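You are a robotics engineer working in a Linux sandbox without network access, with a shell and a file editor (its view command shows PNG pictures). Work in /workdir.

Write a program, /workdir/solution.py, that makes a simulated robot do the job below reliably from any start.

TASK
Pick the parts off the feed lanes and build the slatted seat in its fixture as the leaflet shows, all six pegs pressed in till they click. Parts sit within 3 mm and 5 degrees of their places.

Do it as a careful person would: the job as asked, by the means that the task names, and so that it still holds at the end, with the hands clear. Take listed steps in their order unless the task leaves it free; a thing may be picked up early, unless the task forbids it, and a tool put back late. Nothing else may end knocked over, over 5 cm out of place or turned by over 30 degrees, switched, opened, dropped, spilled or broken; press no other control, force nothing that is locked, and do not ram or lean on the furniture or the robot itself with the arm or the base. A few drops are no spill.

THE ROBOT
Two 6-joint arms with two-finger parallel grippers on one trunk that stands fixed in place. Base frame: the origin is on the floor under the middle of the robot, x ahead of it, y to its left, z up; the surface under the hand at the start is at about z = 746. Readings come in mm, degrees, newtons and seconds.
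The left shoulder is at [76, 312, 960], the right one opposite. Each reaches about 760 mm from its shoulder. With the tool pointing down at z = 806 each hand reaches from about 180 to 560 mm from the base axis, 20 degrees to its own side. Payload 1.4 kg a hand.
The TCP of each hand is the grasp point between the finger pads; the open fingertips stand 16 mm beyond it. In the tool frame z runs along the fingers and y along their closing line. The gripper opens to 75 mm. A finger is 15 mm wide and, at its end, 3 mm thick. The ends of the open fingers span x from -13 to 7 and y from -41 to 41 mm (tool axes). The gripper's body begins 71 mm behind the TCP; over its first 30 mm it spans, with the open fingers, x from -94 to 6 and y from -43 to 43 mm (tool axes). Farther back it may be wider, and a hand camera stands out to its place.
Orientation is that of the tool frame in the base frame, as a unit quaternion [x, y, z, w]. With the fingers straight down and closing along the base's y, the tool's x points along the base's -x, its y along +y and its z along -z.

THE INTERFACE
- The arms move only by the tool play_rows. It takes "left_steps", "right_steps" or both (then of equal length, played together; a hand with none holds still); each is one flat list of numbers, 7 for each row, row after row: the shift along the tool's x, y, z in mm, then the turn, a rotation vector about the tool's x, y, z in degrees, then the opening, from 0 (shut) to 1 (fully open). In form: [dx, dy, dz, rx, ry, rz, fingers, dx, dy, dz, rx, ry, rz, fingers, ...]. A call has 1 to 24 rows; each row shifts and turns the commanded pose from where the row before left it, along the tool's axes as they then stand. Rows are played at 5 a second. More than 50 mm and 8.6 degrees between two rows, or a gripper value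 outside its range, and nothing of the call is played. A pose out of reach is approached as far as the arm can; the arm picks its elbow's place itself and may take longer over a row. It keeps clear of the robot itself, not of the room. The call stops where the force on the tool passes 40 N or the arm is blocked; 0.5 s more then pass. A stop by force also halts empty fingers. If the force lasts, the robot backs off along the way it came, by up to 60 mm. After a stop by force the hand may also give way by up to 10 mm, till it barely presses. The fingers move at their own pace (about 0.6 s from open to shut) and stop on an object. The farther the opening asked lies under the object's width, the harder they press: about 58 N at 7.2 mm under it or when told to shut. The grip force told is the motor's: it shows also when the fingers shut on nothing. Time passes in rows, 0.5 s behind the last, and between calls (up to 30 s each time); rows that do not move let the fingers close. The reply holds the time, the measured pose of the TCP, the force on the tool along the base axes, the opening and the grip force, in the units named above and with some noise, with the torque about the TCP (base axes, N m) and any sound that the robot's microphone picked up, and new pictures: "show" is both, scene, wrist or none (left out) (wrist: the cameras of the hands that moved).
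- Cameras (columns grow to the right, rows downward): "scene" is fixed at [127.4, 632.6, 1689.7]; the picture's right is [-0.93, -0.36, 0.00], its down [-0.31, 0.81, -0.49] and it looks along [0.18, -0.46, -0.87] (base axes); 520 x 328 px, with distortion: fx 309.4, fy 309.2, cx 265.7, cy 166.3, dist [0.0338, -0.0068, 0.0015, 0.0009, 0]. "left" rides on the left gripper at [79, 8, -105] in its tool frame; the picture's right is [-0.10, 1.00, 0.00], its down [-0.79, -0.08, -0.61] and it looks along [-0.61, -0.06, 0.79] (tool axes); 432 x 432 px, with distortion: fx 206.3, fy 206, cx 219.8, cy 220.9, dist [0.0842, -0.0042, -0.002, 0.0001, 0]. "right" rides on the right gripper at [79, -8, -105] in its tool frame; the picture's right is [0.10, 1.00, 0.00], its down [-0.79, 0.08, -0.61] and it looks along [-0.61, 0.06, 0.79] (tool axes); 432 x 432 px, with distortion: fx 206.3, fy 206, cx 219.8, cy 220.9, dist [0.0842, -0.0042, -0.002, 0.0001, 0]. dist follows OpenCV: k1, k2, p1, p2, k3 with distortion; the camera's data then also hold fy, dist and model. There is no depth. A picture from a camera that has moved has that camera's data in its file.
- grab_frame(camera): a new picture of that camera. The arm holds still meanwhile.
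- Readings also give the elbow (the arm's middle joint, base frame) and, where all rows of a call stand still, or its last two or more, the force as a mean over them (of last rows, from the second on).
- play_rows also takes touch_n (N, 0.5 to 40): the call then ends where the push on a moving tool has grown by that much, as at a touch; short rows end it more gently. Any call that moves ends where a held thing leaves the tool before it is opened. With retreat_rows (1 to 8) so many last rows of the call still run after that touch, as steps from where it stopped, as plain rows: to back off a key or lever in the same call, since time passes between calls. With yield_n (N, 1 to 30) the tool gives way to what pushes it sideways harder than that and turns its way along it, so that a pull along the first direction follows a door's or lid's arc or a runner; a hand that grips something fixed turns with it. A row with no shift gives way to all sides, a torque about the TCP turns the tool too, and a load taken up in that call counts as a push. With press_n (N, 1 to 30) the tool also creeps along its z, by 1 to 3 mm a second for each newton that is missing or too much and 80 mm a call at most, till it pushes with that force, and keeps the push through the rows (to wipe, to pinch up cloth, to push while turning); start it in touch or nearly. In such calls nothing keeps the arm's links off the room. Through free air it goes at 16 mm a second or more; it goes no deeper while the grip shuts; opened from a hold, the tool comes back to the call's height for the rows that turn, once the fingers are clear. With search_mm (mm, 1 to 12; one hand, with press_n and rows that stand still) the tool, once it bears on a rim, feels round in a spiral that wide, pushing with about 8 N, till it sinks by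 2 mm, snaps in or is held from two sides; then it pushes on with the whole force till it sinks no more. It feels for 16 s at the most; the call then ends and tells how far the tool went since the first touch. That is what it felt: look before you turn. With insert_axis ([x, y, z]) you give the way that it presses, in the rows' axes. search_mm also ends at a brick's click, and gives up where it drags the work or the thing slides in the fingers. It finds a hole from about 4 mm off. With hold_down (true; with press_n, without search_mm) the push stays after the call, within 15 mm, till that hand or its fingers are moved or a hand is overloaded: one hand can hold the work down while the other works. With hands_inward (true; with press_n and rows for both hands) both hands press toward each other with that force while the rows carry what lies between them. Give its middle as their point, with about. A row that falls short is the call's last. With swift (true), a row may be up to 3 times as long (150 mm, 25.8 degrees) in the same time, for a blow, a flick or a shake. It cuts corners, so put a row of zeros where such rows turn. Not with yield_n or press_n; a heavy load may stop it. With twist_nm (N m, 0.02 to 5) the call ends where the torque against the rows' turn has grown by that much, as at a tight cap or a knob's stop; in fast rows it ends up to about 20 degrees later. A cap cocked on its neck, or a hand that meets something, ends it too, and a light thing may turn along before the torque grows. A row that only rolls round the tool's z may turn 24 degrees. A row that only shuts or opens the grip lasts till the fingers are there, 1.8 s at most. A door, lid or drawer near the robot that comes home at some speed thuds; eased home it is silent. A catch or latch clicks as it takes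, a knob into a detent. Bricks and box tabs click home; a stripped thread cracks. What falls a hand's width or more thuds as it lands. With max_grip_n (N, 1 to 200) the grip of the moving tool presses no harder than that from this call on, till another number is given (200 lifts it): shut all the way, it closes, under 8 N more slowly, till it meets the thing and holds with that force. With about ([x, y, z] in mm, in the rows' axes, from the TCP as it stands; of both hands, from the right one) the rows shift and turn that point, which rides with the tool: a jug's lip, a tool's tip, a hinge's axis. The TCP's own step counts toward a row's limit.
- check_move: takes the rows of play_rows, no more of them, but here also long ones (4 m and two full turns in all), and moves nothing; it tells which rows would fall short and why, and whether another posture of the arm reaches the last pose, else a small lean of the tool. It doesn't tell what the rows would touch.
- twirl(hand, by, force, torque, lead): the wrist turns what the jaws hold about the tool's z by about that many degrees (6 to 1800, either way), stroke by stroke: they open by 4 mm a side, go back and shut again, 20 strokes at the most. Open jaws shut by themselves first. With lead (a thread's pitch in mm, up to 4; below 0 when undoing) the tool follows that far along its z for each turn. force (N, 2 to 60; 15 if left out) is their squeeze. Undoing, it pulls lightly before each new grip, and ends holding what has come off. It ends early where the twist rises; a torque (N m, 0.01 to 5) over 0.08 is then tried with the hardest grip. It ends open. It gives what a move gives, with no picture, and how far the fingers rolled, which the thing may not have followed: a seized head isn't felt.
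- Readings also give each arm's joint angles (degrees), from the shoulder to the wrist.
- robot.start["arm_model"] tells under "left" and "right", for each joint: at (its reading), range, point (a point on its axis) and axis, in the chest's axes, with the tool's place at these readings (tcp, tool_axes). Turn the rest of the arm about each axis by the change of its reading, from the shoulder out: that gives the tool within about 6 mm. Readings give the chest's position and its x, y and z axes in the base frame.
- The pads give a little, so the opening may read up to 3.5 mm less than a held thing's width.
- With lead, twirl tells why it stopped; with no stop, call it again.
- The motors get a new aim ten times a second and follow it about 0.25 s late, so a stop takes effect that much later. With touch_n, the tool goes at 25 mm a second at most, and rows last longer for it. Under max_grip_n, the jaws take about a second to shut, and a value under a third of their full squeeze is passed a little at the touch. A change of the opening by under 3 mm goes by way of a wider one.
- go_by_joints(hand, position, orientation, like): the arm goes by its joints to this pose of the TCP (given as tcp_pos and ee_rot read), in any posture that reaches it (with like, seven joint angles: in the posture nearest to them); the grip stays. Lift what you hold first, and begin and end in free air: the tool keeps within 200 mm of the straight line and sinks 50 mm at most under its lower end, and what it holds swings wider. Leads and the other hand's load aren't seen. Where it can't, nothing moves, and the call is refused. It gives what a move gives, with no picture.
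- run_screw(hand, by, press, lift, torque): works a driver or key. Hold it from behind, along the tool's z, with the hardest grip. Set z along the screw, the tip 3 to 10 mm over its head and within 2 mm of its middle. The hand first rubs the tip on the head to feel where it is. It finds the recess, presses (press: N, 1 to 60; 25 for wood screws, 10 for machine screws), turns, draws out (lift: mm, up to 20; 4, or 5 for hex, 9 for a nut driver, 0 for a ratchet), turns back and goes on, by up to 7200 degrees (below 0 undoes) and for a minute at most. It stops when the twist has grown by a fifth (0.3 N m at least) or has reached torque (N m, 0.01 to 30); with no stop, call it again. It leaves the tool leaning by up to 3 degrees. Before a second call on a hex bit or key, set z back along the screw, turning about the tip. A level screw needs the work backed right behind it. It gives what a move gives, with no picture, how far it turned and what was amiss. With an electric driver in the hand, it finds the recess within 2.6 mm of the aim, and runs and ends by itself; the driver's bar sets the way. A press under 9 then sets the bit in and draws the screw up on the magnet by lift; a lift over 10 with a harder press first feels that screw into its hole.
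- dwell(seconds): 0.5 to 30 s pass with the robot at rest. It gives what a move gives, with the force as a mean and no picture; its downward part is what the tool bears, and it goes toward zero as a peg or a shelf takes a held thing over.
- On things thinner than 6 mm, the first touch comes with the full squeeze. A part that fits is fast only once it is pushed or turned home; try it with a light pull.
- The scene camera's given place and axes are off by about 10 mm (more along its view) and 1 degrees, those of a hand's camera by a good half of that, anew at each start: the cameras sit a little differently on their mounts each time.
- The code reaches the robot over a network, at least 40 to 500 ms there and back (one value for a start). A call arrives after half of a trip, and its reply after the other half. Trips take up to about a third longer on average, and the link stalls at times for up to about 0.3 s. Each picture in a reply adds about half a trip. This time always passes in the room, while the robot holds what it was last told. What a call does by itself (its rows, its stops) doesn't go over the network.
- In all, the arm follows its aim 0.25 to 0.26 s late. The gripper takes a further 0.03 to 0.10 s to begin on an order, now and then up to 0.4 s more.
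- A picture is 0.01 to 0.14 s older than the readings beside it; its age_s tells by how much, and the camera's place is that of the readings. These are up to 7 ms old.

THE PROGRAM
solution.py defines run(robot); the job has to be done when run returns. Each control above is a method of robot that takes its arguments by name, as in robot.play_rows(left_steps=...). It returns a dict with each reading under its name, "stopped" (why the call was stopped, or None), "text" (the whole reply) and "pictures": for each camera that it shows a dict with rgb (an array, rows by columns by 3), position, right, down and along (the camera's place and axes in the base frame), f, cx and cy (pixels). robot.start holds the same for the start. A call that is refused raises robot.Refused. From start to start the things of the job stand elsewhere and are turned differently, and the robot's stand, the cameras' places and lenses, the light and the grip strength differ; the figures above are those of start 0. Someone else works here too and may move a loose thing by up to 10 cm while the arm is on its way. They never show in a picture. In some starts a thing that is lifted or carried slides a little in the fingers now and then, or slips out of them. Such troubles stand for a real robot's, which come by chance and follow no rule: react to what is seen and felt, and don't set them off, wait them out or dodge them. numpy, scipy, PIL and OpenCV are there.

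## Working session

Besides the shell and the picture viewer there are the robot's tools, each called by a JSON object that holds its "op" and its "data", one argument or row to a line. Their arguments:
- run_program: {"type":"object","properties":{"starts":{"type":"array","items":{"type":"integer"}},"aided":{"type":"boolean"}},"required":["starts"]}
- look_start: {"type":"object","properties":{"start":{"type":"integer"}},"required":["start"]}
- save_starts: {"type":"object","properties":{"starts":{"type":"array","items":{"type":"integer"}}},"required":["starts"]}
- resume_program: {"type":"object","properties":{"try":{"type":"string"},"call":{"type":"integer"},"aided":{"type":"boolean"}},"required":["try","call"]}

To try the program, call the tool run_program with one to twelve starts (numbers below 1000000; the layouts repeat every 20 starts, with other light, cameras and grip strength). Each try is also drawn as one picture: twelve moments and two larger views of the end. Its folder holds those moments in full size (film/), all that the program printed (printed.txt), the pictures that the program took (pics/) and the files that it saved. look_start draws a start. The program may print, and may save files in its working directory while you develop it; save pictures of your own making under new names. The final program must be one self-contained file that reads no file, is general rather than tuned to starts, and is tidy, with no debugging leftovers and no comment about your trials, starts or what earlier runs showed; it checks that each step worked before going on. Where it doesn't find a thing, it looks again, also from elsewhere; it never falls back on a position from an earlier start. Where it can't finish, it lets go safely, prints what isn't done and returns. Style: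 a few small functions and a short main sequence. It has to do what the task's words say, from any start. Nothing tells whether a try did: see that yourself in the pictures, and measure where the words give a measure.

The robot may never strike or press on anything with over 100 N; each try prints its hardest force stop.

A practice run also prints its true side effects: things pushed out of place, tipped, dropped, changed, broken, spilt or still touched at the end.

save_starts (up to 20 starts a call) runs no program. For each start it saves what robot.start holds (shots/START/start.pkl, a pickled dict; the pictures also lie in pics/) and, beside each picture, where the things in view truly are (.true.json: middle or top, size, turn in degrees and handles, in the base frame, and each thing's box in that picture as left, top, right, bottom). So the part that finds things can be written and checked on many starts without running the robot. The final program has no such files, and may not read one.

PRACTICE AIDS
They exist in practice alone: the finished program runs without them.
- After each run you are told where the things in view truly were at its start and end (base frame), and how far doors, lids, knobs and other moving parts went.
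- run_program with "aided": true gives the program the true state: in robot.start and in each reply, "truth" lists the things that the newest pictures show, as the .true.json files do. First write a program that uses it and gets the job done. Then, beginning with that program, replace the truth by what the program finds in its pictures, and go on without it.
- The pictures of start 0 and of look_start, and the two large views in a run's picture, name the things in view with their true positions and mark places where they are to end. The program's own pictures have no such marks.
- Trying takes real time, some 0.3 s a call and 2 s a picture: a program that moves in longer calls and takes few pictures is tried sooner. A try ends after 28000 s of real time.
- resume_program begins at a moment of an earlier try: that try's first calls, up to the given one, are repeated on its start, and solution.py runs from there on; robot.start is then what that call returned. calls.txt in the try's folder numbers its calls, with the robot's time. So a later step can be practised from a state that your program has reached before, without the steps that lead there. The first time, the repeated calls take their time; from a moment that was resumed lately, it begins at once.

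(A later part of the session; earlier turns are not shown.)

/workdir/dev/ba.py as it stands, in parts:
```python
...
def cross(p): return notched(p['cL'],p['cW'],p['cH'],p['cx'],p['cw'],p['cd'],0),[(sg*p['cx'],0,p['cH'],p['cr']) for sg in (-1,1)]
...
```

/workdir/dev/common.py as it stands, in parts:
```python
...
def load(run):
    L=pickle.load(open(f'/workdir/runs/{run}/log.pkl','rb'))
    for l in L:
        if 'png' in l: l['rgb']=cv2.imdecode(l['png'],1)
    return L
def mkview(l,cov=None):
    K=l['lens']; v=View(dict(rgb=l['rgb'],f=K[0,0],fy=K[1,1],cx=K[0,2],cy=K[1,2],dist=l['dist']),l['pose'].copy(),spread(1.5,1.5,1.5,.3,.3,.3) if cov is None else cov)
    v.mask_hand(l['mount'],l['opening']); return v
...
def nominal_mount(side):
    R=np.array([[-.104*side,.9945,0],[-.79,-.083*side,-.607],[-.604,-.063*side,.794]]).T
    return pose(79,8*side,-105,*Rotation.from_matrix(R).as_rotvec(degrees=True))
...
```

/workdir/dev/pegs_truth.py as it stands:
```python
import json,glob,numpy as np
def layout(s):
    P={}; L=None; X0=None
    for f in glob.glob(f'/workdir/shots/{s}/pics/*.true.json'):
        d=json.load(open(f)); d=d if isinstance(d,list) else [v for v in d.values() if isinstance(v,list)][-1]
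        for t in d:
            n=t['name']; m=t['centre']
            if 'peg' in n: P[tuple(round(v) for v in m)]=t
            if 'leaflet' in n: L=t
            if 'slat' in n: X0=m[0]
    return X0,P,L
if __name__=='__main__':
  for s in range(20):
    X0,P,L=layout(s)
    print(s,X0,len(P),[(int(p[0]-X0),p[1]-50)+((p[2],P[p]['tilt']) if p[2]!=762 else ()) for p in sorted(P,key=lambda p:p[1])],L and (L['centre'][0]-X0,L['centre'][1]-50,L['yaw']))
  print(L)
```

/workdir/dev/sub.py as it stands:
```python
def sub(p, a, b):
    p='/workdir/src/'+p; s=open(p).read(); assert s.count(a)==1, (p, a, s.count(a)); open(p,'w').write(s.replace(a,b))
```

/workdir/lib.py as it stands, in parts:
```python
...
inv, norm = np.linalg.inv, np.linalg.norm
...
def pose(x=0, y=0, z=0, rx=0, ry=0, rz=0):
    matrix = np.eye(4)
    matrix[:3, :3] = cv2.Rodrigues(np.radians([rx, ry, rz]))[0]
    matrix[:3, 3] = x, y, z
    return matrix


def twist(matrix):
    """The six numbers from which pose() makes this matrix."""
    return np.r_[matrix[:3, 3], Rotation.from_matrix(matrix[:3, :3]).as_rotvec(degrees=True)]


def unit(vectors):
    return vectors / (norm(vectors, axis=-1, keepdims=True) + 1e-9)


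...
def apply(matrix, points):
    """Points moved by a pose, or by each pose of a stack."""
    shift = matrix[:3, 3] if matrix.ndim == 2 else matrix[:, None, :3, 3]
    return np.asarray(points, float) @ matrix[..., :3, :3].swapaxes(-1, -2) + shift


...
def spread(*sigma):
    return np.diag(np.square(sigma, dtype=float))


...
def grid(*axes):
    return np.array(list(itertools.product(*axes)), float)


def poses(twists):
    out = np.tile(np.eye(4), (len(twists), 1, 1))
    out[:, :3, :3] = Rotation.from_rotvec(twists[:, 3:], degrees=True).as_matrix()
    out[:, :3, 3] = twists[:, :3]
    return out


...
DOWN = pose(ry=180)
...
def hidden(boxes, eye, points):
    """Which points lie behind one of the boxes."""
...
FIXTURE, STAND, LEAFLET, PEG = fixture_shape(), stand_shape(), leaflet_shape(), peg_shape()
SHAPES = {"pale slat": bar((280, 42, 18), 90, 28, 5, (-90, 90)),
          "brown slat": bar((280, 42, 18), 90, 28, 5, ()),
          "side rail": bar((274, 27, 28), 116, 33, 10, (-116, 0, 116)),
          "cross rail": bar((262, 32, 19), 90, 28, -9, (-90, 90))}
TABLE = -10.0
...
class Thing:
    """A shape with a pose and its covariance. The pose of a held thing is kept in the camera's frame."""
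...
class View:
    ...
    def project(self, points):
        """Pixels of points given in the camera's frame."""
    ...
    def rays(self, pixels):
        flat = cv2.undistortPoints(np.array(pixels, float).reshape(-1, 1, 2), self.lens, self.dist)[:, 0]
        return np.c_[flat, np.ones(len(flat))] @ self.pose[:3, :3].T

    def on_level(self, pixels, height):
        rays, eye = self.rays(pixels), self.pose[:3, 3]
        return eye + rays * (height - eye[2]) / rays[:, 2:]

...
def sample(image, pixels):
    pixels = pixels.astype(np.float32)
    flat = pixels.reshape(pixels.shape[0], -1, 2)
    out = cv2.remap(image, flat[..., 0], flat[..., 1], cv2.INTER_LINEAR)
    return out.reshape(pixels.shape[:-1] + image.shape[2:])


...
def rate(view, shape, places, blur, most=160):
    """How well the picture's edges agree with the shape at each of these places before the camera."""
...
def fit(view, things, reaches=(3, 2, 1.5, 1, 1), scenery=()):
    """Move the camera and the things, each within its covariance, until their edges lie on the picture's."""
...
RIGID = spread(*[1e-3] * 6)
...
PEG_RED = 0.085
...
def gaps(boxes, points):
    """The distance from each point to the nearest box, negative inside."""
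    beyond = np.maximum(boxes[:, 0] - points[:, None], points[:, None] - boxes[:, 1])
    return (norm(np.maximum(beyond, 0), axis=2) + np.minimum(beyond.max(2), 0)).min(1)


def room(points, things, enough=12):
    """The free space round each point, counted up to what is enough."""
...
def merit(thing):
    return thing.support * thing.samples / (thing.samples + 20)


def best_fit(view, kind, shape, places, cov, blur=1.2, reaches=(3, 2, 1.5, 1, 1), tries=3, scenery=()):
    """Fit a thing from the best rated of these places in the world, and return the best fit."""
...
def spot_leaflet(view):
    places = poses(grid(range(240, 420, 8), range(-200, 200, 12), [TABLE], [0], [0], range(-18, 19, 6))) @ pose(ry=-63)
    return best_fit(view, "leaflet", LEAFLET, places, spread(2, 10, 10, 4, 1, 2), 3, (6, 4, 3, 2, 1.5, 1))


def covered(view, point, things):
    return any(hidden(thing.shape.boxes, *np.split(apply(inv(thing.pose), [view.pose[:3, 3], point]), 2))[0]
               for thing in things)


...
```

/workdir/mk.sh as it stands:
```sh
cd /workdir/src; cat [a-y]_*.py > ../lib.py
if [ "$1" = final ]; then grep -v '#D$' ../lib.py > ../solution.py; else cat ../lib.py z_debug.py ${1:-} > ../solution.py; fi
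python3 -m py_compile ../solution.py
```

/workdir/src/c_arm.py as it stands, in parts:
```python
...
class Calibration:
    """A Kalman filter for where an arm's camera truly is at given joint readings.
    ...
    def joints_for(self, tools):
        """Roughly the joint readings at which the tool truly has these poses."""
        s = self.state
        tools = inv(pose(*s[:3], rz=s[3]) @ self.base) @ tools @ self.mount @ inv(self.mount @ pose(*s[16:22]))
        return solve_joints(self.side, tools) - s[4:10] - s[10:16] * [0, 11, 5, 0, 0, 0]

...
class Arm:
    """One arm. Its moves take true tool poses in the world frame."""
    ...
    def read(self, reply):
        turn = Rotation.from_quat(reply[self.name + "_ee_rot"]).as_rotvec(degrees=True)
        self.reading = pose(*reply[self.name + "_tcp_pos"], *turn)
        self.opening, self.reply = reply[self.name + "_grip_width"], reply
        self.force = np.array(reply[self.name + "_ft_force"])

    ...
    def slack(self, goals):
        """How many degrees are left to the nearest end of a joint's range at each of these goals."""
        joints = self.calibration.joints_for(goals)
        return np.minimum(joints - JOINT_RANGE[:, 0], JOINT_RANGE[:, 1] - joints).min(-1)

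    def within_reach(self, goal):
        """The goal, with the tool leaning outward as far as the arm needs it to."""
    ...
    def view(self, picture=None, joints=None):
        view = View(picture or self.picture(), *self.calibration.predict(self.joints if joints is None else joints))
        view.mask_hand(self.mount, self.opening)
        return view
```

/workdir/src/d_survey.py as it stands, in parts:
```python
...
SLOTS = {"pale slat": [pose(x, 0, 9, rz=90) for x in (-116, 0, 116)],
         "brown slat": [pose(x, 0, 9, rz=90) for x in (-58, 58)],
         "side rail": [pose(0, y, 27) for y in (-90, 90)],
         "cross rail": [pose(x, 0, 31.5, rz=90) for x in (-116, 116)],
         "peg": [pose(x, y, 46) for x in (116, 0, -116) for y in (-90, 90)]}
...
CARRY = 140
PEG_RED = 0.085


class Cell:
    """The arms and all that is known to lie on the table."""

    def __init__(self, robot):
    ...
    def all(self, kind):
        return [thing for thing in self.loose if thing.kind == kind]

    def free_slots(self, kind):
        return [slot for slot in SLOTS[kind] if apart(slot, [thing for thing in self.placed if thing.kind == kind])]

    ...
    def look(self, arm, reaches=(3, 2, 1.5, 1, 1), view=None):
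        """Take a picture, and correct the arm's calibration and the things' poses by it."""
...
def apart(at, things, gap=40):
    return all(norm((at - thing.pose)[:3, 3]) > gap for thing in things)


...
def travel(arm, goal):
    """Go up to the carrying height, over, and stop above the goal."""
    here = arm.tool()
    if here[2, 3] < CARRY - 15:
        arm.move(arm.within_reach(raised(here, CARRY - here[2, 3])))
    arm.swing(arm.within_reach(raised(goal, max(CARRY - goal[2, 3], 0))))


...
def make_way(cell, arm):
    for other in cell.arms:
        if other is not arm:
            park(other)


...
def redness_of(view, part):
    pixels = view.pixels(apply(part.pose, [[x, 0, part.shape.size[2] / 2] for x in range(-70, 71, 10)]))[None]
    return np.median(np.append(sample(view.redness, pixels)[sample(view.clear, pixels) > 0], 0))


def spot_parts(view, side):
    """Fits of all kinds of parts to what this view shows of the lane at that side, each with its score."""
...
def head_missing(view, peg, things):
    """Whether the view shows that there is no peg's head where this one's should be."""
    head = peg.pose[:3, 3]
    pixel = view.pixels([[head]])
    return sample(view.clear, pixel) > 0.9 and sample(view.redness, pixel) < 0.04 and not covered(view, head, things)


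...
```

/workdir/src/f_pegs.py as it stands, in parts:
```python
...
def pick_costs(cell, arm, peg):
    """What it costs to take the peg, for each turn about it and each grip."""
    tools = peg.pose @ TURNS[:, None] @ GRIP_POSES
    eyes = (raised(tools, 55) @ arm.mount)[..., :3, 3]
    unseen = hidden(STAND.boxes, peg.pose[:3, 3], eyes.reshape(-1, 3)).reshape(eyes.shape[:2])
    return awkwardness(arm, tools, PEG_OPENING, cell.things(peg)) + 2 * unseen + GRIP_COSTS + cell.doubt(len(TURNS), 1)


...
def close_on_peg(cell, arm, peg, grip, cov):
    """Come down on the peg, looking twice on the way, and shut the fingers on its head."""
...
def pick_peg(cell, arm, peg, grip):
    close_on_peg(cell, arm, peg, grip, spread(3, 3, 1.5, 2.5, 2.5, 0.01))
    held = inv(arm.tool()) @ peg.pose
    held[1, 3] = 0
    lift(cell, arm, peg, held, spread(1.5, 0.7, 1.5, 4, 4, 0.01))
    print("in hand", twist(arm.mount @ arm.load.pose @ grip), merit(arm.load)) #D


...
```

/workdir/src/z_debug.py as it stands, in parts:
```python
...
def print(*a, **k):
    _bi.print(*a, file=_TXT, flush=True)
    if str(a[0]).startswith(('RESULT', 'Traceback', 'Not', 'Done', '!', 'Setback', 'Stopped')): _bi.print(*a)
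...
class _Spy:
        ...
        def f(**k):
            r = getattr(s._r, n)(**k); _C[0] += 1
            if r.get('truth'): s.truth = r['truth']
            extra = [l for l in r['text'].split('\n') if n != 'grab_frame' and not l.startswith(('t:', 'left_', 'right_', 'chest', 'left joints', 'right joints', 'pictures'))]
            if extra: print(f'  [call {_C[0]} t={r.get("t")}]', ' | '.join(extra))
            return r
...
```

View /workdir/v/a.png

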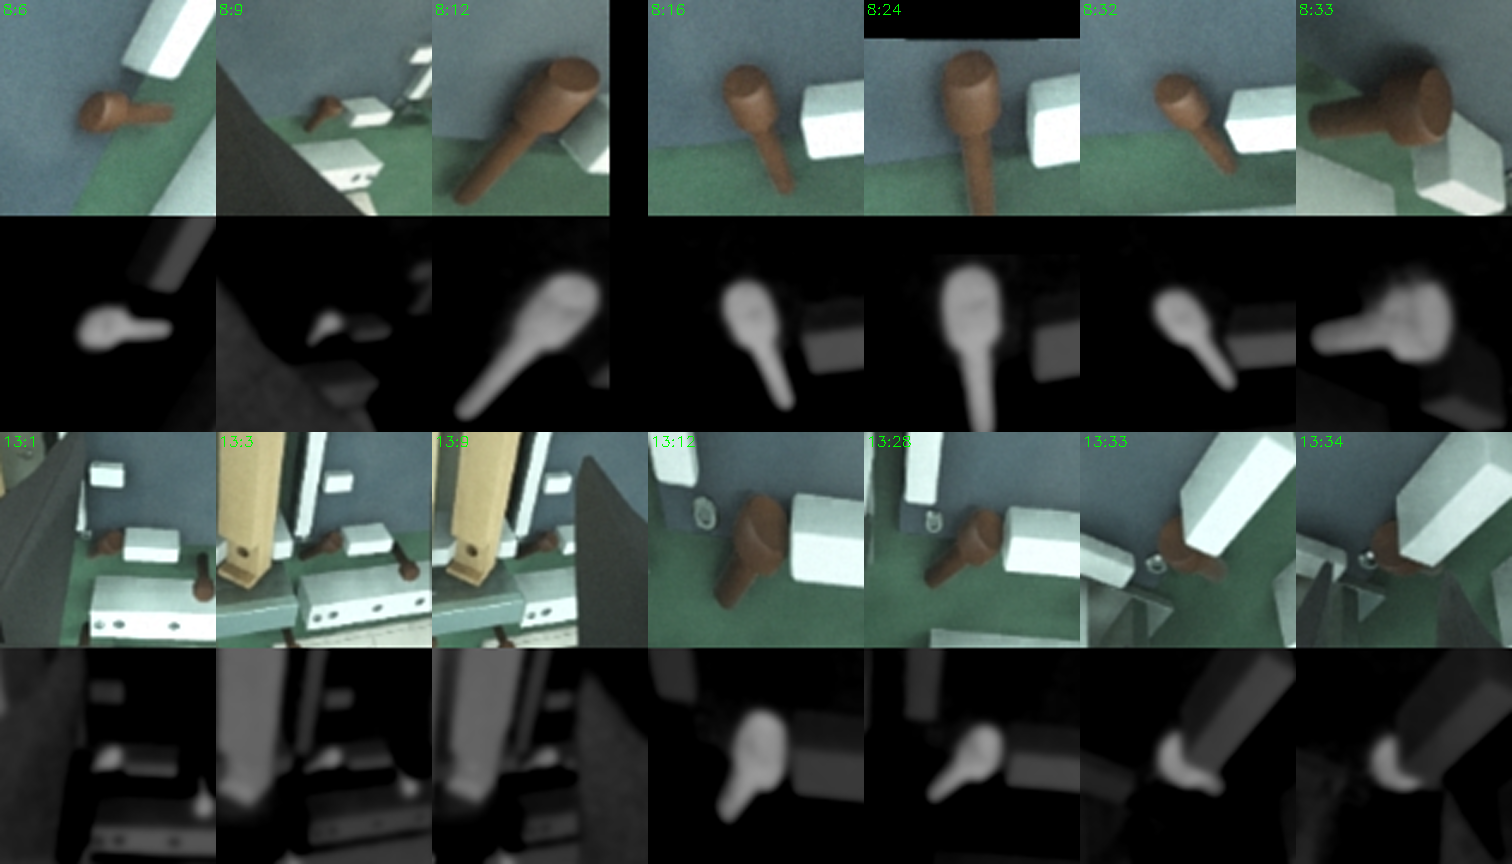

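```bash
cd /workdir && cp -r src src_bak3 && cd dev && cat > pf2.py <<'E'
from common import *
from pegs_truth import layout
import time
def things_of(l, kinds=None):
    sh={**SHAPES,'fixture':FIXTURE,'stand':STAND,'leaflet':LEAFLET,'peg':PEG}
    return [Thing(k,sh[k],p,RIGID) for k,p,h,_ in l['things'] if not h and k!='peg']

def landing(view, pixel, gap, things):
    ray = view.pose[:3, 3] + unit(view.rays([pixel])) * np.arange(60, 600, 1.5)[:, None]
    return ray[np.argmax(room(ray, things) < gap)]

def pointing(head, tip):
    way = unit(head - tip)
    return pose(*head, *np.degrees(np.arccos(way[2])) * unit(np.cross([0, 0, 1], way)))

NUDGES = poses(grid(*[range(-4, 5, 2)] * 2, *[[0]] * 4))
TUMBLES = poses(grid(*[(-3, 0, 3)] * 3, *[(-12, 0, 12)] * 2, [0]))
def spot_pegs(view, things):
    red = ((view.redness * view.clear > PEG_RED) & (view.smooth[..., 1] < 140)).astype(np.uint8)
    thickness = cv2.GaussianBlur(cv2.distanceTransform(red, cv2.DIST_L2, 5), (0, 0), 1.5)
    patches, pegs = cv2.connectedComponents(red)[1], []
    for pixel in np.argwhere((thickness > 1) & (thickness == cv2.dilate(thickness, np.ones((15, 15)))))[:, ::-1]:
        standing, fits = view.on_level([pixel], TABLE + 40)[0], []
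        if not covered(view, standing, things) and room(standing - [0, 0, 30], things) > 2:
            fits.append(best_fit(view, "peg", PEG, pose(*standing) @ NUDGES, spread(3, 3, 1.5, 2.5, 2.5, 0.01), scenery=things))
        hit = landing(view, pixel, 0, things)[None]
        if not any(gaps(t.shape.boxes, apply(inv(t.pose), hit)) < 4 for t in things if t.kind in ("brown slat", "leaflet", "peg")):
            patch = np.argwhere(patches == patches[pixel[1], pixel[0]])[:, ::-1]
            lying = pointing(landing(view, pixel, 9, things), landing(view, patch[norm(patch - pixel, axis=1).argmax()], 3, things))
            fits.append(best_fit(view, "peg", PEG, lying @ TUMBLES, spread(2, 2, 2, 5, 5, 0.01), scenery=things))
        pegs += sorted(((merit(peg) * (0.85 + 0.15 * peg.pose[2, 2]), peg) for peg in fits), key=lambda fit: fit[0])[-1:]
    return pegs
if __name__=='__main__':
  for s in map(int,sys.argv[1:]):
    L=load(f'026_start{s}'); X0,P,_=layout(s); T=np.array([(p[0]-X0,p[1]-50,p[2]-750) for p in P])
    ls=[l for l in L if l['n'] in (11,12,15,16,19,20,23,24,27,28,31,32) and l['n']<=max(k['n'] for k in L if not any(t[0]=='peg' for t in k['things']))]
    th=things_of([l for l in L if l['n']==16][0])
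    lf=max((spot_leaflet(mkview(l,RIGID)) for l in ls if l['n'] in(12,16)),key=merit); th.append(lf)
    print('==',s)
    for l in ls:
        v=mkview(l,RIGID); t=time.time(); new=spot_pegs(v,th); t=time.time()-t; old=lib.spot_pegs(v,th)
        def show(f):
            o=[]
            for sc,p in sorted(f,key=lambda f:-f[0]):
                m=apply(p.pose,[0,0,-17.5]); d=norm(T-m,axis=1)
                if sc>.35: o.append(f"{d.argmin()}:{sc:.2f}/{d.min():.0f}"+(f"L{np.degrees(np.arccos(p.pose[2,2])):.0f}" if p.pose[2,2]<.9 else '')+(str(m.round()) if d.min()>15 and sc>.45 else ''))
            return ' '.join(o)
        print(l['n'],f'{t:.1f}s new',show(new)); print('        old',show(old))
E
(python3 pf2.py 8 13 > o1.txt &  python3 pf2.py 18 11 16 17 > o2.txt; wait); cat o1.txt o2.txt
```

```text
== 8
11 0.8s new 4:0.75/1 1:0.63/2 2:0.55/2 5:0.54/1
        old 4:0.75/1 1:0.63/2 2:0.57/2 2:0.55/1 5:0.52/2
12 0.9s new 4:0.75/1 1:0.59/2 2:0.53/2 5:0.49/1 3:0.49/1L70
        old 4:0.75/1 1:0.60/3 1:0.59/2 2:0.52/1 5:0.52/1 3:0.39/12L60 3:0.37/3L75
15 0.2s new 
        old 
16 0.5s new 4:0.78/2 3:0.69/8L71 2:0.56/3
        old 4:0.78/2 2:0.56/3 3:0.44/10L60 3:0.42/13L59
19 0.8s new 4:0.76/1 1:0.73/1 5:0.64/2 2:0.48/1
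        old 4:0.76/1 1:0.72/1 5:0.64/1 2:0.50/1
20 0.7s new 4:0.76/0 5:0.75/1 2:0.58/2 3:0.43/23L49
        old 4:0.75/2 4:0.75/1 5:0.75/1 5:0.75/1 2:0.56/2
23 0.3s new 
        old 
24 0.5s new 5:0.77/1 4:0.77/1 3:0.70/8L71 2:0.57/2
        old 5:0.77/1 5:0.76/2 4:0.76/1 2:0.56/2 3:0.52/1L75 3:0.48/11L60
27 0.4s new 4:0.75/2 1:0.60/3 2:0.54/3
        old 4:0.74/1 1:0.60/3 2:0.54/2 2:0.52/2 5:0.44/1
28 0.9s new 4:0.75/2 2:0.62/2 5:0.61/1 1:0.60/2 3:0.49/17L58[163.  59.  -4.]
        old 4:0.75/2 2:0.62/2 5:0.61/2 1:0.60/2 3:0.51/13L60
31 0.2s new 
        old 
32 0.5s new 2:0.61/2 0:0.39/78 3:0.38/5L69
        old 2:0.58/4 3:0.47/7L65
== 13
11 0.5s new 4:0.78/1 2:0.72/1 3:0.57/11L51
        old 4:0.79/1 2:0.74/1 3:0.40/4L60 4:0.37/155L67 3:0.36/5L61
12 0.4s new 2:0.75/1 4:0.73/1 5:0.65/1 3:0.48/2L62
        old 2:0.75/1 4:0.73/1 5:0.66/1 5:0.65/1
15 0.6s new 1:0.79/0 0:0.70/1
        old 1:0.79/1 0:0.69/1
16 0.6s new 1:0.80/2 2:0.74/4 5:0.71/0 0:0.71/2
        old 1:0.80/3 2:0.76/4 5:0.73/1 0:0.71/1 5:0.71/1 5:0.68/1
19 0.7s new 2:0.78/1 4:0.76/1 5:0.71/1 3:0.57/8L60
        old 2:0.79/1 4:0.76/1 5:0.71/1 5:0.71/1 3:0.37/5L78 3:0.35/7L84
20 0.4s new 2:0.76/2 5:0.65/1
        old 2:0.76/4 2:0.75/1 5:0.65/1 5:0.64/1
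23 0.3s new 1:0.79/1 0:0.76/1
        old 1:0.79/1 0:0.76/0
24 0.6s new 2:0.76/3 5:0.64/1
        old 2:0.76/3 5:0.68/1 5:0.62/0
27 0.7s new 2:0.77/1 4:0.76/2 3:0.50/9L45
        old 4:0.76/2 2:0.75/3 3:0.47/5L61 3:0.38/6L78
28 0.8s new 5:0.76/1 2:0.73/2 4:0.72/1 3:0.52/9L62
        old 5:0.76/1 5:0.75/1 2:0.74/2 4:0.72/1 3:0.38/32L72
31 0.4s new 1:0.74/1 0:0.65/2
        old 1:0.74/1 0:0.65/2
32 0.8s new 1:0.78/1 5:0.73/1 2:0.70/2 0:0.67/2
        old 1:0.78/0 5:0.73/1 5:0.72/2 2:0.70/5 0:0.68/2
== 18
11 0.8s new 0:0.80/0 1:0.78/1 2:0.68/1 3:0.68/2 3:0.44/121
        old 0:0.80/1 1:0.78/0 2:0.69/1 3:0.68/2 2:0.38/128L63
12 0.9s new 1:0.78/1 0:0.73/1 2:0.68/1 3:0.62/1 0:0.53/65[ 194. -152.   12.]
        old 1:0.76/3 0:0.73/1 2:0.66/1 3:0.61/0 0:0.54/65[ 194. -152.   12.] 0:0.54/65[ 194. -152.   12.] 0:0.44/53
15 0.2s new 
        old 0:0.37/446L74
16 0.1s new 0:0.71/2
        old 0:0.72/2 0:0.72/2
19 0.8s new 1:0.77/1 0:0.75/0 3:0.68/1 2:0.48/0 3:0.37/120L63
        old 1:0.77/1 0:0.75/0 3:0.67/1 0:0.54/55[ 306. -125.   13.] 2:0.50/2 2:0.47/1 2:0.39/107L84 0:0.39/54
20 0.4s new 0:0.75/2 0:0.65/65[ 194. -152.   12.] 3:0.63/0
        old 0:0.74/1 3:0.67/3 0:0.65/64[ 195. -152.   11.] 0:0.64/65[ 194. -152.   12.] 3:0.62/2
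23 0.0s new 
        old 
24 0.4s new 0:0.71/65[ 194. -152.   12.] 0:0.69/3
        old 0:0.69/2 0:0.69/65[ 194. -152.   12.]
27 0.9s new 1:0.81/1 0:0.77/1 2:0.64/2 3:0.63/1
        old 1:0.81/1 0:0.76/1 2:0.64/2 3:0.63/1 2:0.37/129L62
28 0.9s new 1:0.76/2 0:0.74/1 0:0.72/65[ 194. -152.   12.] 2:0.61/2 3:0.57/1
        old 1:0.76/3 0:0.74/1 0:0.72/65[ 194. -152.   12.] 2:0.61/2 3:0.57/1 0:0.44/54 0:0.39/53
31 0.2s new 
        old 
32 0.3s new 0:0.66/3
        old 0:0.66/3Traceback (most recent call last):
  File "/workdir/dev/pf2.py", line 35, in <module>
    L=load(f'026_start{s}'); X0,P,_=layout(s); T=np.array([(p[0]-X0,p[1]-50,p[2]-750) for p in P])
  File "/workdir/dev/common.py", line 7, in load
    L=pickle.load(open(f'/workdir/runs/{run}/log.pkl','rb'))
                  ~~~~^^^^^^^^^^^^^^^^^^^^^^^^^^^^^^^^^^^^^
FileNotFoundError: [Errno 2] No such file or directory: '/workdir/runs/026_start11/log.pkl'
```

```bash
cd /workdir/dev && cat > pf3.py <<'E'
from pf2 import *
import pf2
def landing(view, pixel, height, things):
    ray = view.pose[:3, 3] + unit(view.rays([pixel])) * np.arange(60, 600, 1.5)[:, None]
    return ray[np.argmax(room(ray - [0, 0, height], things) < 0)]
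if sys.argv[1]=='b': pf2.landing=landing
def triangulate(peg, views, things):
    for size in (4, 1.5):
        places = peg.pose @ poses(size * grid(*[range(-3, 4)] * 3, *[(-3, 0, 3)] * 2, [0]))
        peg.pose = places[sum(rate(view, PEG, inv(view.pose) @ places, 1.2) for view in views).argmax()]
    for view in views:
        fit(view, [peg], (2, 1.5, 1), things)
for s in (8,13):
    L=load(f'026_start{s}'); X0,P,_=layout(s); T=np.array([(p[0]-X0,p[1]-50,p[2]-750) for p in P])
    th=things_of([l for l in L if l['n']==16][0])
    lf=max((spot_leaflet(mkview(l,RIGID)) for l in L if l['n'] in(12,16)),key=merit); th.append(lf)
    for n0 in (0,8,16):
        vs=[mkview(l,spread(.7,.7,.7,.1,.1,.1)) for l in L if l['n']-n0 in (11,12,15,16)]
        for i,v in enumerate(vs):
            for sc,p in spot_pegs(v,th):
                if p.pose[2,2]<.9 and sc>.35:
                    e=lambda:((apply(p.pose,[0,0,-17.5])-T[3]).round(1),np.degrees(np.arccos(p.pose[2,2])).round(),np.degrees(np.arctan2(p.pose[1,2],p.pose[0,2])).round())
                    a=e(); t=time.time(); triangulate(p,vs,th); print(s,n0,i,round(sc,2),*a,'->',*e(),round(time.time()-t,1))
E
(python3 pf3.py a > o1.txt &  python3 pf3.py b > o2.txt; wait); cat o1.txt; echo; cat o2.txt
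```

```text
8 0 1 0.49 [ 0.5 -0.2 -0.7] 70.0 -174.0 -> [ 1.3  0.7 -2.7] 71.0 -176.0 2.0
8 0 3 0.69 [ 3.  -0.8 -7.2] 71.0 -178.0 -> [ 1.2  1.  -2.9] 71.0 -176.0 2.3
8 8 1 0.43 [ 16.9   5.  -15.2] 49.0 -145.0 -> [10.6 -5.5 -3.1] 39.0 -146.0 2.3
8 8 3 0.69 [ 1.3  0.1 -3.8] 71.0 -177.0 -> [0.1 0.  0.4] 71.0 -178.0 2.3
8 16 1 0.49 [ 12.4   6.9 -10.2] 58.0 -153.0 -> [  2.6   6.7 -11.7] 64.0 -146.0 2.2
8 16 3 0.38 [ 2.4 -0.4 -4.4] 69.0 -177.0 -> [ 1.1  1.4 -1.7] 70.0 -175.0 2.6
13 0 0 0.57 [ 2.   7.8 -8. ] 51.0 164.0 -> [ -0.4   8.  -10.7] 33.0 176.0 2.3
13 0 1 0.48 [ 4.4 -1.3 -7.3] 63.0 147.0 -> [ 0.7 -0.5 -0.2] 62.0 149.0 2.4
13 8 0 0.57 [ 2.8  3.1 -6.9] 60.0 151.0 -> [-10.3  -3.1   2.4] 57.0 148.0 2.3
13 16 0 0.5 [ 0.4  7.3 -4.5] 45.0 -169.0 -> [ -6.4  13.  -15.2] 54.0 -148.0 2.2
13 16 1 0.52 [ 4.3  0.3 -7.4] 62.0 149.0 -> [ 1.  -0.  -1.3] 62.0 149.0 2.1

8 0 1 0.49 [ 0.5 -0.2 -0.7] 70.0 -174.0 -> [ 1.3  0.7 -2.7] 71.0 -176.0 2.2
8 0 3 0.69 [ 3.  -0.8 -7.2] 71.0 -178.0 -> [ 1.2  1.  -2.9] 71.0 -176.0 2.2
8 8 3 0.7 [ 2.7  0.1 -7.4] 71.0 -177.0 -> [ 0.2 -0.   0.2] 70.0 -178.0 2.3
8 16 1 0.49 [ 12.4   6.9 -10.2] 58.0 -153.0 -> [  2.6   6.7 -11.7] 64.0 -146.0 2.2
8 16 2 0.41 [-13.9 203.3  26.9] 36.0 119.0 -> [-15.  203.6  33.1] 38.0 130.0 1.9
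8 16 3 0.39 [ 2.7 -0.3 -4.3] 69.0 -176.0 -> [ 1.3  1.4 -1.7] 69.0 -175.0 2.4
13 0 0 0.57 [ 2.   7.8 -8. ] 51.0 164.0 -> [ -0.4   8.  -10.7] 33.0 176.0 2.2
13 0 1 0.48 [ 4.4 -1.3 -7.3] 63.0 147.0 -> [ 0.7 -0.5 -0.2] 62.0 149.0 2.5
13 8 0 0.57 [ 2.8  3.1 -6.9] 60.0 151.0 -> [-10.3  -3.1   2.4] 57.0 148.0 2.4
13 16 0 0.54 [ 2.4  8.3 -6.8] 48.0 -179.0 -> [  3.4   7.6 -17.1] 37.0 171.0 2.2
13 16 1 0.52 [ 4.2  0.3 -7.5] 62.0 149.0 -> [ 0.9 -0.  -1.3] 62.0 149.0 2.3
```

```bash
cd /workdir/dev && cat > pf3.py <<'E'
from pf2 import *
import pf2
PEG_BODY = np.array([p for p in grid(*[np.arange(-8, 9, 2.66)] * 2, np.arange(-39, 5, 2.7)) if norm(p[:2]) < (9 if p[2] > -5 else 4.8) and (p[2]>-5 or 1)])
print(len(PEG_BODY))
def red_cover(view, places):
    pixels = view.project(apply(inv(view.pose) @ places, PEG_BODY))
    red = np.clip((sample(view.redness, pixels) - TH) / 0.06, -1, 1) * sample(view.clear, pixels)
    if MODE=='a': return red.mean(1)
    return red.mean(1) * pixels.std(1).sum(1) if MODE=='b' else red.mean(1)*np.sqrt(norm(pixels-pixels.mean(1,keepdims=True),axis=2).mean(1))
MODE=sys.argv[1]; TH=float(sys.argv[2])
def triangulate(peg, views, things):
    views=[v for v in views if not covered(v,peg.pose[:3,3],things)]
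    rng = np.random.default_rng(0)
    for size in (8, 5, 3, 2, 1):
        places = peg.pose @ poses(size * rng.normal(size=(600, 6)) * [1, 1, 1, 2.5, 2.5, 0])
        places[0]=peg.pose
        sunk = np.minimum(room(apply(places, [[0,0,0],[0,0,-38]]), things) - [8, 4], 0).sum(1)
        peg.pose = places[(sum(red_cover(view, places) for view in views)+ sunk * (0.05 if MODE=='a' else .3)).argmax()]
for s in (8,13):
    L=load(f'026_start{s}'); X0,P,_=layout(s); T=np.array([(p[0]-X0,p[1]-50,p[2]-750) for p in P])
    th=things_of([l for l in L if l['n']==16][0])
    lf=max((spot_leaflet(mkview(l,RIGID)) for l in L if l['n'] in(12,16)),key=merit); th.append(lf)
    for n0 in (0,8,16):
        vs=[mkview(l,spread(.7,.7,.7,.1,.1,.1)) for l in L if l['n']-n0 in (11,12,15,16)]
        for i,v in enumerate(vs):
            for sc,p in spot_pegs(v,th):
                if p.pose[2,2]<.9 and sc>.35:
                    e=lambda:((apply(p.pose,[0,0,-17.5])-T[3]).round(1),np.degrees(np.arccos(p.pose[2,2])).round(),np.degrees(np.arctan2(p.pose[1,2],p.pose[0,2])).round())
                    a=e(); t=time.time(); triangulate(p,vs,th); print(s,n0,i,round(sc,2),*a,'->',*e(),round(time.time()-t,1))
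E
(python3 pf3.py a 0.06 > o1.txt &  python3 pf3.py c 0.06 > o2.txt; wait); cat o1.txt; echo; cat o2.txt
```

```text
265
8 0 1 0.49 [ 0.5 -0.2 -0.7] 70.0 -174.0 -> [ 0.2  0.  -0. ] 70.0 -176.0 0.4
8 0 3 0.69 [ 3.  -1.7 -7.3] 71.0 -178.0 -> [ 0.5  0.2 -0.3] 72.0 -177.0 0.4
8 8 1 0.43 [ 16.9   5.  -15.2] 49.0 -145.0 -> [-0.   0.3  3.6] 61.0 -179.0 0.3
8 8 3 0.7 [ 2.7  0.1 -7.4] 71.0 -177.0 -> [0.6 0.1 1.8] 67.0 -176.0 0.2
8 16 1 0.49 [ 12.4   6.9 -10.2] 58.0 -153.0 -> [-1.3  1.1  1. ] 69.0 -179.0 0.4
8 16 3 0.38 [ 1.9 -0.6 -4.5] 69.0 -177.0 -> [-1.6  0.9  0.9] 68.0 179.0 0.3
13 0 0 0.57 [ 2.   7.8 -8. ] 51.0 164.0 -> [-1.3  0.8  2. ] 58.0 153.0 0.1
13 0 1 0.48 [ 1.  -0.5 -1.4] 62.0 147.0 -> [-0.4  0.5  1.2] 59.0 152.0 0.1
13 8 0 0.57 [ 2.8  3.1 -6.9] 60.0 151.0 -> [ 0.5 -0.4  1.5] 61.0 154.0 0.1
13 16 0 0.5 [ 0.4  7.3 -4.5] 45.0 -169.0 -> [-9.6  8.1  7.3] 37.0 -158.0 0.2
13 16 1 0.52 [ 4.4  0.3 -7.4] 62.0 149.0 -> [-0.4  0.7  1.3] 59.0 152.0 0.1

265
8 0 1 0.49 [ 0.5 -0.2 -0.7] 70.0 -174.0 -> [-0.3  0.   0.3] 72.0 -178.0 0.6
8 0 3 0.69 [ 3.  -1.7 -7.3] 71.0 -178.0 -> [ 0.7  0.1 -0.3] 73.0 -177.0 0.6
8 8 1 0.43 [ 16.9   5.  -15.2] 49.0 -145.0 -> [0.1 0.2 1.2] 68.0 -176.0 0.4
8 8 3 0.7 [ 2.7  0.1 -7.4] 71.0 -177.0 -> [0.5 0.1 0.6] 71.0 -176.0 0.4
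8 16 1 0.49 [ 12.4   6.9 -10.2] 58.0 -153.0 -> [-1.7  0.7  1.4] 69.0 -180.0 0.3
8 16 3 0.38 [ 1.9 -0.6 -4.5] 69.0 -177.0 -> [-0.5  0.1  0.1] 72.0 -178.0 0.4
13 0 0 0.57 [ 2.   7.8 -8. ] 51.0 164.0 -> [-0.4  0.5  0.8] 61.0 152.0 0.2
13 0 1 0.48 [ 1.  -0.5 -1.4] 62.0 147.0 -> [0.9 0.1 0.6] 62.0 150.0 0.2
13 8 0 0.57 [ 2.8  3.1 -6.9] 60.0 151.0 -> [ 1.3  0.3 -0.6] 66.0 149.0 0.2
13 16 0 0.5 [ 0.4  7.3 -4.5] 45.0 -169.0 -> [-9.5  8.5  7.4] 38.0 -157.0 0.2
13 16 1 0.52 [ 4.4  0.3 -7.4] 62.0 149.0 -> [0.2 0.3 0.2] 66.0 148.0 0.2
```

```bash
cd /workdir/dev && cat plan_test.py | head -30; cat sub.py; cat > rv.py <<'E'
from common import *
class R: pass
def mkarm(side,X0):
    a=Arm.__new__(Arm); a.side=side; a.name='left' if side>0 else 'right'; a.calibration=Calibration(side,nominal_mount(side)); a.calibration.base=pose(-X0,-50,-750); return a
if __name__=='__main__':
 for X0 in (330,380,430):
  for side in (1,-1):
    a=mkarm(side,X0)
    for shift in (0,25,-25):
      for x,y,turn in ((215,270,100),(215,290,90)):
        g=a.within_reach(pose(x+shift,(y-2*shift)*side,145,rz=turn*side)@DOWN); c=g@a.mount
        print(X0,side,shift,turn,'slack',a.slack(g).round(),'cam',c[:3,3].round(),'look',c[:3,2].round(2),'lean',np.degrees(np.arccos(-g[2,2])).round(),a.calibration.joints_for(g).round())
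E
python3 rv.py
```

```text
from common import *
from pegs_truth import layout
import time,sys,glob
class R: pass
def fake(s):
    r=R(); r.start=pickle.load(open(f'/workdir/shots/{s}/start.pkl','rb')); cell=Cell(r); X0,P,_=layout(s)
    for a in cell.arms: a.calibration.base=inv(pose(X0,50,750))
    cell.placed=[Thing(k,SHAPES[k],p,RIGID) for k,v in SLOTS.items() for p in v if k!='peg']
    cell.loose=[Thing('peg',PEG,pose(p[0]-X0,p[1]-50,p[2]-750+18),RIGID) for p in P if p[2]>=762]
    LF={2:(300,-57),4:(285,-96),7:(301,18),8:(299,-12),11:(286,41)}
    cell.loose.append(Thing('leaflet',LEAFLET,pose(*LF.get(s,(300,0)),TABLE)@pose(ry=-63),RIGID))
    return cell
if __name__=='__main__':
  for s in map(int,sys.argv[1:]):
    cell=fake(s); t=time.time(); print(s); next_peg(cell); print(time.time()-t)
    import resource; print('MB',resource.getrusage(resource.RUSAGE_SELF).ru_maxrss/1000)
def sub(p, a, b):
    p='/workdir/src/'+p; s=open(p).read(); assert s.count(a)==1, (p, a, s.count(a)); open(p,'w').write(s.replace(a,b))
330 1 0 100 slack 8.0 cam [221. 191. 250.] look [-0.04  0.61 -0.79] lean 0.0 [-8. 52. 48. 80. 90. 92.]
330 1 0 90 slack 4.0 cam [207. 211. 250.] look [ 0.06  0.6  -0.79] lean 0.0 [-10.  57.  39.  84.  90.  80.]
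330 1 25 100 slack 9.0 cam [240. 141. 250.] look [-0.   0.6 -0.8] lean 3.0 [-2. 56. 41. 79. 90. 98.]
330 1 25 90 slack 4.0 cam [227. 161. 250.] look [ 0.1   0.6  -0.79] lean 3.0 [-4. 61. 32. 84. 90. 86.]
330 1 -25 100 slack 13.0 cam [196. 241. 250.] look [-0.04  0.61 -0.79] lean 0.0 [-14.  47.  57.  75.  90.  86.]
330 1 -25 90 slack 9.0 cam [182. 261. 250.] look [ 0.06  0.6  -0.79] lean 0.0 [-16.  51.  49.  79.  90.  74.]
330 -1 0 100 slack 9.0 cam [ 221. -191.  250.] look [-0.04 -0.61 -0.79] lean 0.0 [  4.  51.  50.  79.  90. 104.]
330 -1 0 90 slack 7.0 cam [ 207. -211.  250.] look [ 0.06 -0.6  -0.79] lean 0.0 [ 2. 54. 45. 81. 90. 92.]
330 -1 25 100 slack 5.0 cam [ 240. -142.  251.] look [-0.  -0.6 -0.8] lean 3.0 [ 10.  60.  34.  83.  90. 110.]
330 -1 25 90 slack 12.0 cam [ 221. -163.  250.] look [ 0.14 -0.59 -0.8 ] lean 6.0 [ 7. 55. 42. 76. 89. 97.]
330 -1 -25 100 slack 16.0 cam [ 196. -241.  250.] look [-0.04 -0.61 -0.79] lean 0.0 [-2. 43. 64. 72. 90. 98.]
330 -1 -25 90 slack 14.0 cam [ 182. -261.  250.] look [ 0.06 -0.6  -0.79] lean 0.0 [-4. 45. 60. 74. 90. 86.]
380 1 0 100 slack 14.0 cam [204. 190. 249.] look [ 0.08  0.61 -0.79] lean 9.0 [-7. 57. 39. 74. 89. 93.]
380 1 0 90 slack 18.0 cam [186. 209. 245.] look [ 0.23  0.62 -0.75] lean 12.0 [-9. 56. 41. 70. 89. 81.]
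380 1 25 100 slack 8.0 cam [224. 142. 250.] look [ 0.12  0.6  -0.79] lean 12.0 [-2. 63. 30. 75. 89. 98.]
380 1 25 90 slack 13.0 cam [205. 161. 245.] look [ 0.27  0.6  -0.75] lean 15.0 [-4. 60. 35. 70. 89. 86.]
380 1 -25 100 slack 12.0 cam [185. 239. 249.] look [ 0.04  0.62 -0.79] lean 6.0 [-13.  56.  42.  76.  89.  87.]
380 1 -25 90 slack 4.0 cam [171. 259. 247.] look [ 0.14  0.62 -0.77] lean 6.0 [-15.  63.  27.  84.  89.  75.]
380 -1 0 100 slack 14.0 cam [ 204. -193.  251.] look [ 0.08 -0.59 -0.81] lean 9.0 [  4.  56.  42.  73.  89. 104.]
380 -1 0 90 slack 12.0 cam [ 191. -213.  249.] look [ 0.19 -0.59 -0.79] lean 9.0 [ 1. 60. 35. 76. 89. 92.]
380 -1 25 100 slack 9.0 cam [ 219. -147.  253.] look [ 0.16 -0.56 -0.81] lean 15.0 [  9.  59.  38.  68.  89. 109.]
380 -1 25 90 slack 10.0 cam [ 205. -166.  248.] look [ 0.27 -0.56 -0.78] lean 15.0 [ 6. 62. 32. 71. 89. 97.]
380 -1 -25 100 slack 9.0 cam [ 190. -241.  250.] look [-0.  -0.6 -0.8] lean 3.0 [-2. 56. 41. 79. 90. 98.]
380 -1 -25 90 slack 4.0 cam [ 177. -261.  250.] look [ 0.1  -0.6  -0.79] lean 3.0 [-4. 61. 32. 84. 90. 86.]
430 1 0 100 slack 4.0 cam [188. 190. 246.] look [ 0.2   0.61 -0.76] lean 18.0 [-7. 65. 26. 70. 89. 94.]
430 1 0 90 slack 8.0 cam [170. 208. 238.] look [ 0.34  0.62 -0.7 ] lean 21.0 [-9. 63. 30. 65. 88. 82.]
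430 1 25 100 slack 11.0 cam [202. 143. 245.] look [ 0.29  0.59 -0.76] lean 24.0 [-2. 63. 33. 60. 88. 99.]
430 1 25 90 slack 16.0 cam [185. 162. 236.] look [ 0.42  0.6  -0.68] lean 27.0 [-4. 61. 38. 54. 88. 87.]
430 1 -25 100 slack 10.0 cam [169. 237. 245.] look [ 0.16  0.63 -0.76] lean 15.0 [-12.  62.  32.  71.  89.  88.]
430 1 -25 90 slack 11.0 cam [151. 256. 239.] look [ 0.3   0.64 -0.71] lean 18.0 [-14.  61.  33.  68.  89.  76.]
430 -1 0 100 slack 9.0 cam [ 188. -195.  250.] look [ 0.21 -0.57 -0.79] lean 18.0 [  3.  63.  31.  68.  89. 103.]
430 -1 0 90 slack 16.0 cam [ 170. -215.  243.] look [ 0.35 -0.58 -0.74] lean 21.0 [ 1. 60. 38. 61. 88. 91.]
430 -1 25 100 slack 10.0 cam [ 197. -151.  249.] look [ 0.33 -0.53 -0.78] lean 27.0 [  8.  60.  41.  52.  88. 108.]
430 -1 25 90 slack 13.0 cam [ 184. -170.  241.] look [ 0.42 -0.54 -0.73] lean 27.0 [ 6. 62. 35. 55. 88. 96.]
430 -1 -25 100 slack 8.0 cam [ 174. -242.  250.] look [ 0.12 -0.6  -0.79] lean 12.0 [-2. 63. 30. 75. 89. 98.]
430 -1 -25 90 slack 13.0 cam [ 155. -261.  245.] look [ 0.27 -0.6  -0.75] lean 15.0 [-4. 60. 35. 70. 89. 86.]
```

```bash
cd /workdir/dev && python3 - <<'E'
from sub import sub
s=open('/workdir/src/d_survey.py').read()
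a=s.index('def spot_pegs(view, things):')
new='''def landing(view, pixel, gap, things):
    """The first point on the pixel's ray that comes that near to anything."""
    ray = view.pose[:3, 3] + unit(view.rays([pixel])) * np.arange(60, 600, 1.5)[:, None]
    return ray[np.argmax(room(ray, things) < gap)]


def red_cover(view, places):
    """How well a peg at each of these places would fill a red patch of the view."""
    pixels = view.project(apply(inv(view.pose) @ places, PEG_BODY))
    red = np.clip(sample(view.redness, pixels) / 0.06 - 1, -1, 1) * sample(view.clear, pixels)
    return red.mean(1) * np.sqrt(norm(pixels - pixels.mean(1, keepdims=True), axis=2).mean(1))


def lying_peg(head, tip, views, things):
    """From a guess at its head and tip, the pose of a peg that best fills the red patches of all views."""
    way, rng = unit(head - tip), np.random.default_rng(0)
    best = pose(*head, *np.degrees(np.arccos(way[2])) * unit(np.cross([0, 0, 1], way)))
    for size in (8, 8, 5, 3, 2, 1):
        places = best @ poses(size * rng.normal(size=(500, 6)) * [1, 1, 1, 2.5, 2.5, 0])
        free = room(apply(places, [[0, 0, 0], [0, 0, -37]]), things)
        score = 0.3 * np.minimum(free[:, 0] - 8, 0) - 0.2 * abs(free[:, 1] - 4)
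        score += sum(red_cover(view, places) for view in views if not covered(view, best[:3, 3], things))
        best = places[score.argmax()]
    return best


def spot_pegs(view, views, things):
    """Fits of a standing or lying peg to each dark red patch of the view that the things do not account for."""
    red = np.uint8((view.redness * view.clear > PEG_RED) & (view.smooth[..., 1] < 140))
    thickness = cv2.GaussianBlur(cv2.distanceTransform(red, cv2.DIST_L2, 5), (0, 0), 1.5)
    patches, pegs = cv2.connectedComponents(red)[1], []
    for pixel in np.argwhere((thickness > 1) & (thickness == cv2.dilate(thickness, np.ones((15, 15)))))[:, ::-1]:
        hit, standing, fits = landing(view, pixel, 0, things)[None], view.on_level([pixel], TABLE + 40)[0], []
        behind = {thing.kind for thing in things if gaps(thing.shape.boxes, apply(inv(thing.pose), hit)) < 4}
        if behind & {"brown slat", "peg"}:
            continue
        if not covered(view, standing, things) and room(standing - [0, 0, 30], things) > 2:
            fits.append(best_fit(view, "peg", PEG, pose(*standing) @ NUDGES, PEG_SPREAD, scenery=things))
        if "leaflet" not in behind and not any(merit(peg) > 0.6 for peg in fits):
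            patch = np.argwhere(patches == patches[pixel[1], pixel[0]])[:, ::-1]
            tip = landing(view, patch[norm(patch - pixel, axis=1).argmax()], 3, things)
            place = lying_peg(landing(view, pixel, 9, things), tip, views, things)
            fits.append(best_fit(view, "peg", PEG, place[None], PEG_SPREAD / 16, scenery=things))
        pegs += sorted(((merit(peg) * (0.85 + 0.15 * peg.pose[2, 2]), peg) for peg in fits), key=lambda fit: fit[0])[-1:]
    return pegs


def add_pegs(cell, views):
    """Add the pegs that these views show and agree on."""
    things = cell.things()
    for score, peg in sorted((fit for view in views for fit in spot_pegs(view, views, things)), key=lambda fit: -fit[0]):
        new = apart(peg.pose, [other for other in cell.things() if other.kind == "peg"], 14)
        if score > 0.45 and new and not any(head_missing(view, peg, cell.things()) for view in views):
            cell.loose.append(peg)
            print("peg", round(score, 2), twist(peg.pose)) #D


def survey(cell, arm, shift):
    """Look over the arm's feed lane and add the parts in it, then look over its half of the table. Returns the views."""
    make_way(cell, arm)
    views = []
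    for y in (215, 335) if arm.side > 0 else (-270, -370):
        travel(arm, pose(-45 + shift, y + shift, 190, rx=15) @ DOWN)
        views.append(cell.look(arm, (4, 3, 2, 1.5, 1, 1)))
    for score, part in sorted((fit for view in views for fit in spot_parts(view, arm.side)), key=lambda fit: -fit[0]):
        if apart(part.pose, cell.loose):
            cell.loose.append(part)
            print("part", part.kind, round(score, 2), twist(part.pose), round(redness_of(views[0], part), 2), round(redness_of(views[1], part), 2)) #D
    for x, y, turn, lean in ((170, 270, 0, 20), (215, 270, 100, 0), (170, 90, 0, 20)):
        travel(arm, pose(x + shift, (y - 2 * shift) * arm.side, 150, rz=turn * arm.side) @ DOWN @ pose(ry=-lean))
        views.append(cell.look(arm, (5, 4, 3, 2, 1.5, 1, 1)))
    return views


def take_stock(cell):
    """Find all that is still to be built in, looking again from elsewhere while something is missing."""
    cell.loose = []
    for shift in (0, 25, -25):
        views = [view for arm in cell.arms for view in survey(cell, arm, shift)]
        leaflet = max(map(spot_leaflet, views[4::5]), key=merit)
        if merit(leaflet) > 0.5 and not cell.all("leaflet"):
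            cell.loose.append(leaflet)
        print("leaflet", twist(leaflet.pose @ pose(ry=63)), merit(leaflet)) #D
        add_pegs(cell, views)
        if all(len(cell.all(kind)) >= len(cell.free_slots(kind)) for kind in SLOTS):
            return
        print("! stock", [len(cell.all(kind)) - len(cell.free_slots(kind)) for kind in SLOTS]) #D
'''
open('/workdir/src/d_survey.py','w').write(s[:a]+new)
sub('d_survey.py','PEG_RED = 0.085\n','''PEG_RED = 0.085
PEG_SPREAD = spread(3, 3, 1.5, 2.5, 2.5, 0.01)
PEG_BODY = np.array([point for point in grid(*[np.linspace(-8, 8, 7)] * 2, np.arange(-39, 5, 2.7))
                     if norm(point[:2]) < (9 if point[2] > -5 else 4.8)])
NUDGES = poses(grid(*[range(-4, 5, 2)] * 2, *[[0]] * 4))
''')
sub('f_pegs.py','close_on_peg(cell, arm, peg, grip, spread(3, 3, 1.5, 2.5, 2.5, 0.01))','close_on_peg(cell, arm, peg, grip, PEG_SPREAD)')
sub('f_pegs.py','''    unseen = hidden(STAND.boxes, peg.pose[:3, 3], eyes.reshape(-1, 3)).reshape(eyes.shape[:2])''','''    unseen = hidden(np.vstack([STAND.boxes, FIXTURE.boxes]), peg.pose[:3, 3], eyes.reshape(-1, 3)).reshape(eyes.shape[:2])''')
E
cd .. && sh mk.sh && cd dev && cat > pf4.py <<'E'
from common import *
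from pf2 import things_of
from pegs_truth import layout
import time,glob
def test(run,s,groups):
    L=load(run); X0,P,_=layout(s); T=np.array([(p[0]-X0,p[1]-50,p[2]-750) for p in P])
    th=things_of([l for l in L if l['n']==groups[0][-1]][0])
    lf=max((spot_leaflet(mkview(l,RIGID)) for l in L if l['n'] in groups[0]),key=merit); th.append(lf)
    for g in groups:
        vs=[mkview(l,spread(.7,.7,.7,.1,.1,.1)) for l in L if l['n'] in g]
        if len(vs)<len(g): continue
        c=Cell.__new__(Cell); c.fixed=list(th); c.placed=[]; c.loose=[]; t=time.time(); lib.print=lambda *a:None
        add_pegs(c,vs); o=[]
        for p in c.loose:
            m=apply(p.pose,[0,0,-17.5]); d=norm(T-m,axis=1)
            o.append(f"{d.argmin()}:{merit(p):.2f}/{d.min():.0f}"+(f"L{np.degrees(np.arccos(p.pose[2,2])):.0f}" if p.pose[2,2]<.9 else '')+(str(m.round()) if d.min()>15 else ''))
        print(s,g[0],len(o),' '.join(o),f'{time.time()-t:.0f}s',flush=True)
if __name__=='__main__':
  for s in map(int,sys.argv[1:]): test(f'026_start{s}',s,[list(range(9+k,17+k)) for k in (0,8,16)])
E
(python3 pf4.py 8 13 7 15 > o1.txt &  python3 pf4.py 18 16 17 19 > o2.txt; wait); cat o1.txt; echo; cat o2.txt
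```

```text
8 9 5 4:0.78/2 3:0.71/2L69 1:0.63/2 2:0.56/3 5:0.54/1 23s
8 17 5 5:0.77/1 4:0.77/1 1:0.73/1 3:0.78/3L71 2:0.58/2 19s
8 25 4 4:0.75/2 5:0.74/2 2:0.62/2 1:0.60/3 18s
13 9 5 1:0.80/2 4:0.78/1 2:0.75/1 5:0.73/1 3:0.54/1L60 19s
13 17 6 1:0.79/1 2:0.78/1 4:0.76/1 0:0.76/1 5:0.74/2 3:0.49/3L55 16s
13 25 5 1:0.78/1 2:0.77/1 5:0.76/1 4:0.76/2 0:0.67/2 20s
7 9 6 2:0.81/1 4:0.81/1 3:0.80/2 0:0.79/3 1:0.73/1 0:0.56/54[212. 245.  12.] 12s
15 9 7 1:0.80/1 0:0.77/1 3:0.77/1 2:0.73/1 1:0.71/39[ 203. -176.   13.] 4:0.67/2 1:0.52/76[ 317. -191.   13.] 27s

18 9 5 0:0.80/0 1:0.78/1 2:0.68/1 3:0.68/2 0:0.53/65[ 194. -152.   12.] 17s
18 17 3 1:0.77/1 0:0.75/0 3:0.68/1 8s
18 25 5 1:0.81/1 0:0.77/1 0:0.76/66[ 193. -151.   12.] 2:0.64/2 3:0.63/1 20s
16 9 6 2:0.79/3 1:0.75/4 4:0.73/0 0:0.66/2 3:0.63/1 1:0.61/226[ 206. -285.   12.] 21s
17 9 5 0:0.81/1 1:0.79/1 4:0.68/1 5:0.64/5 2:0.63/2 15s
19 9 5 4:0.80/2 2:0.75/1 0:0.75/0 3:0.73/1 1:0.63/2 15s
```

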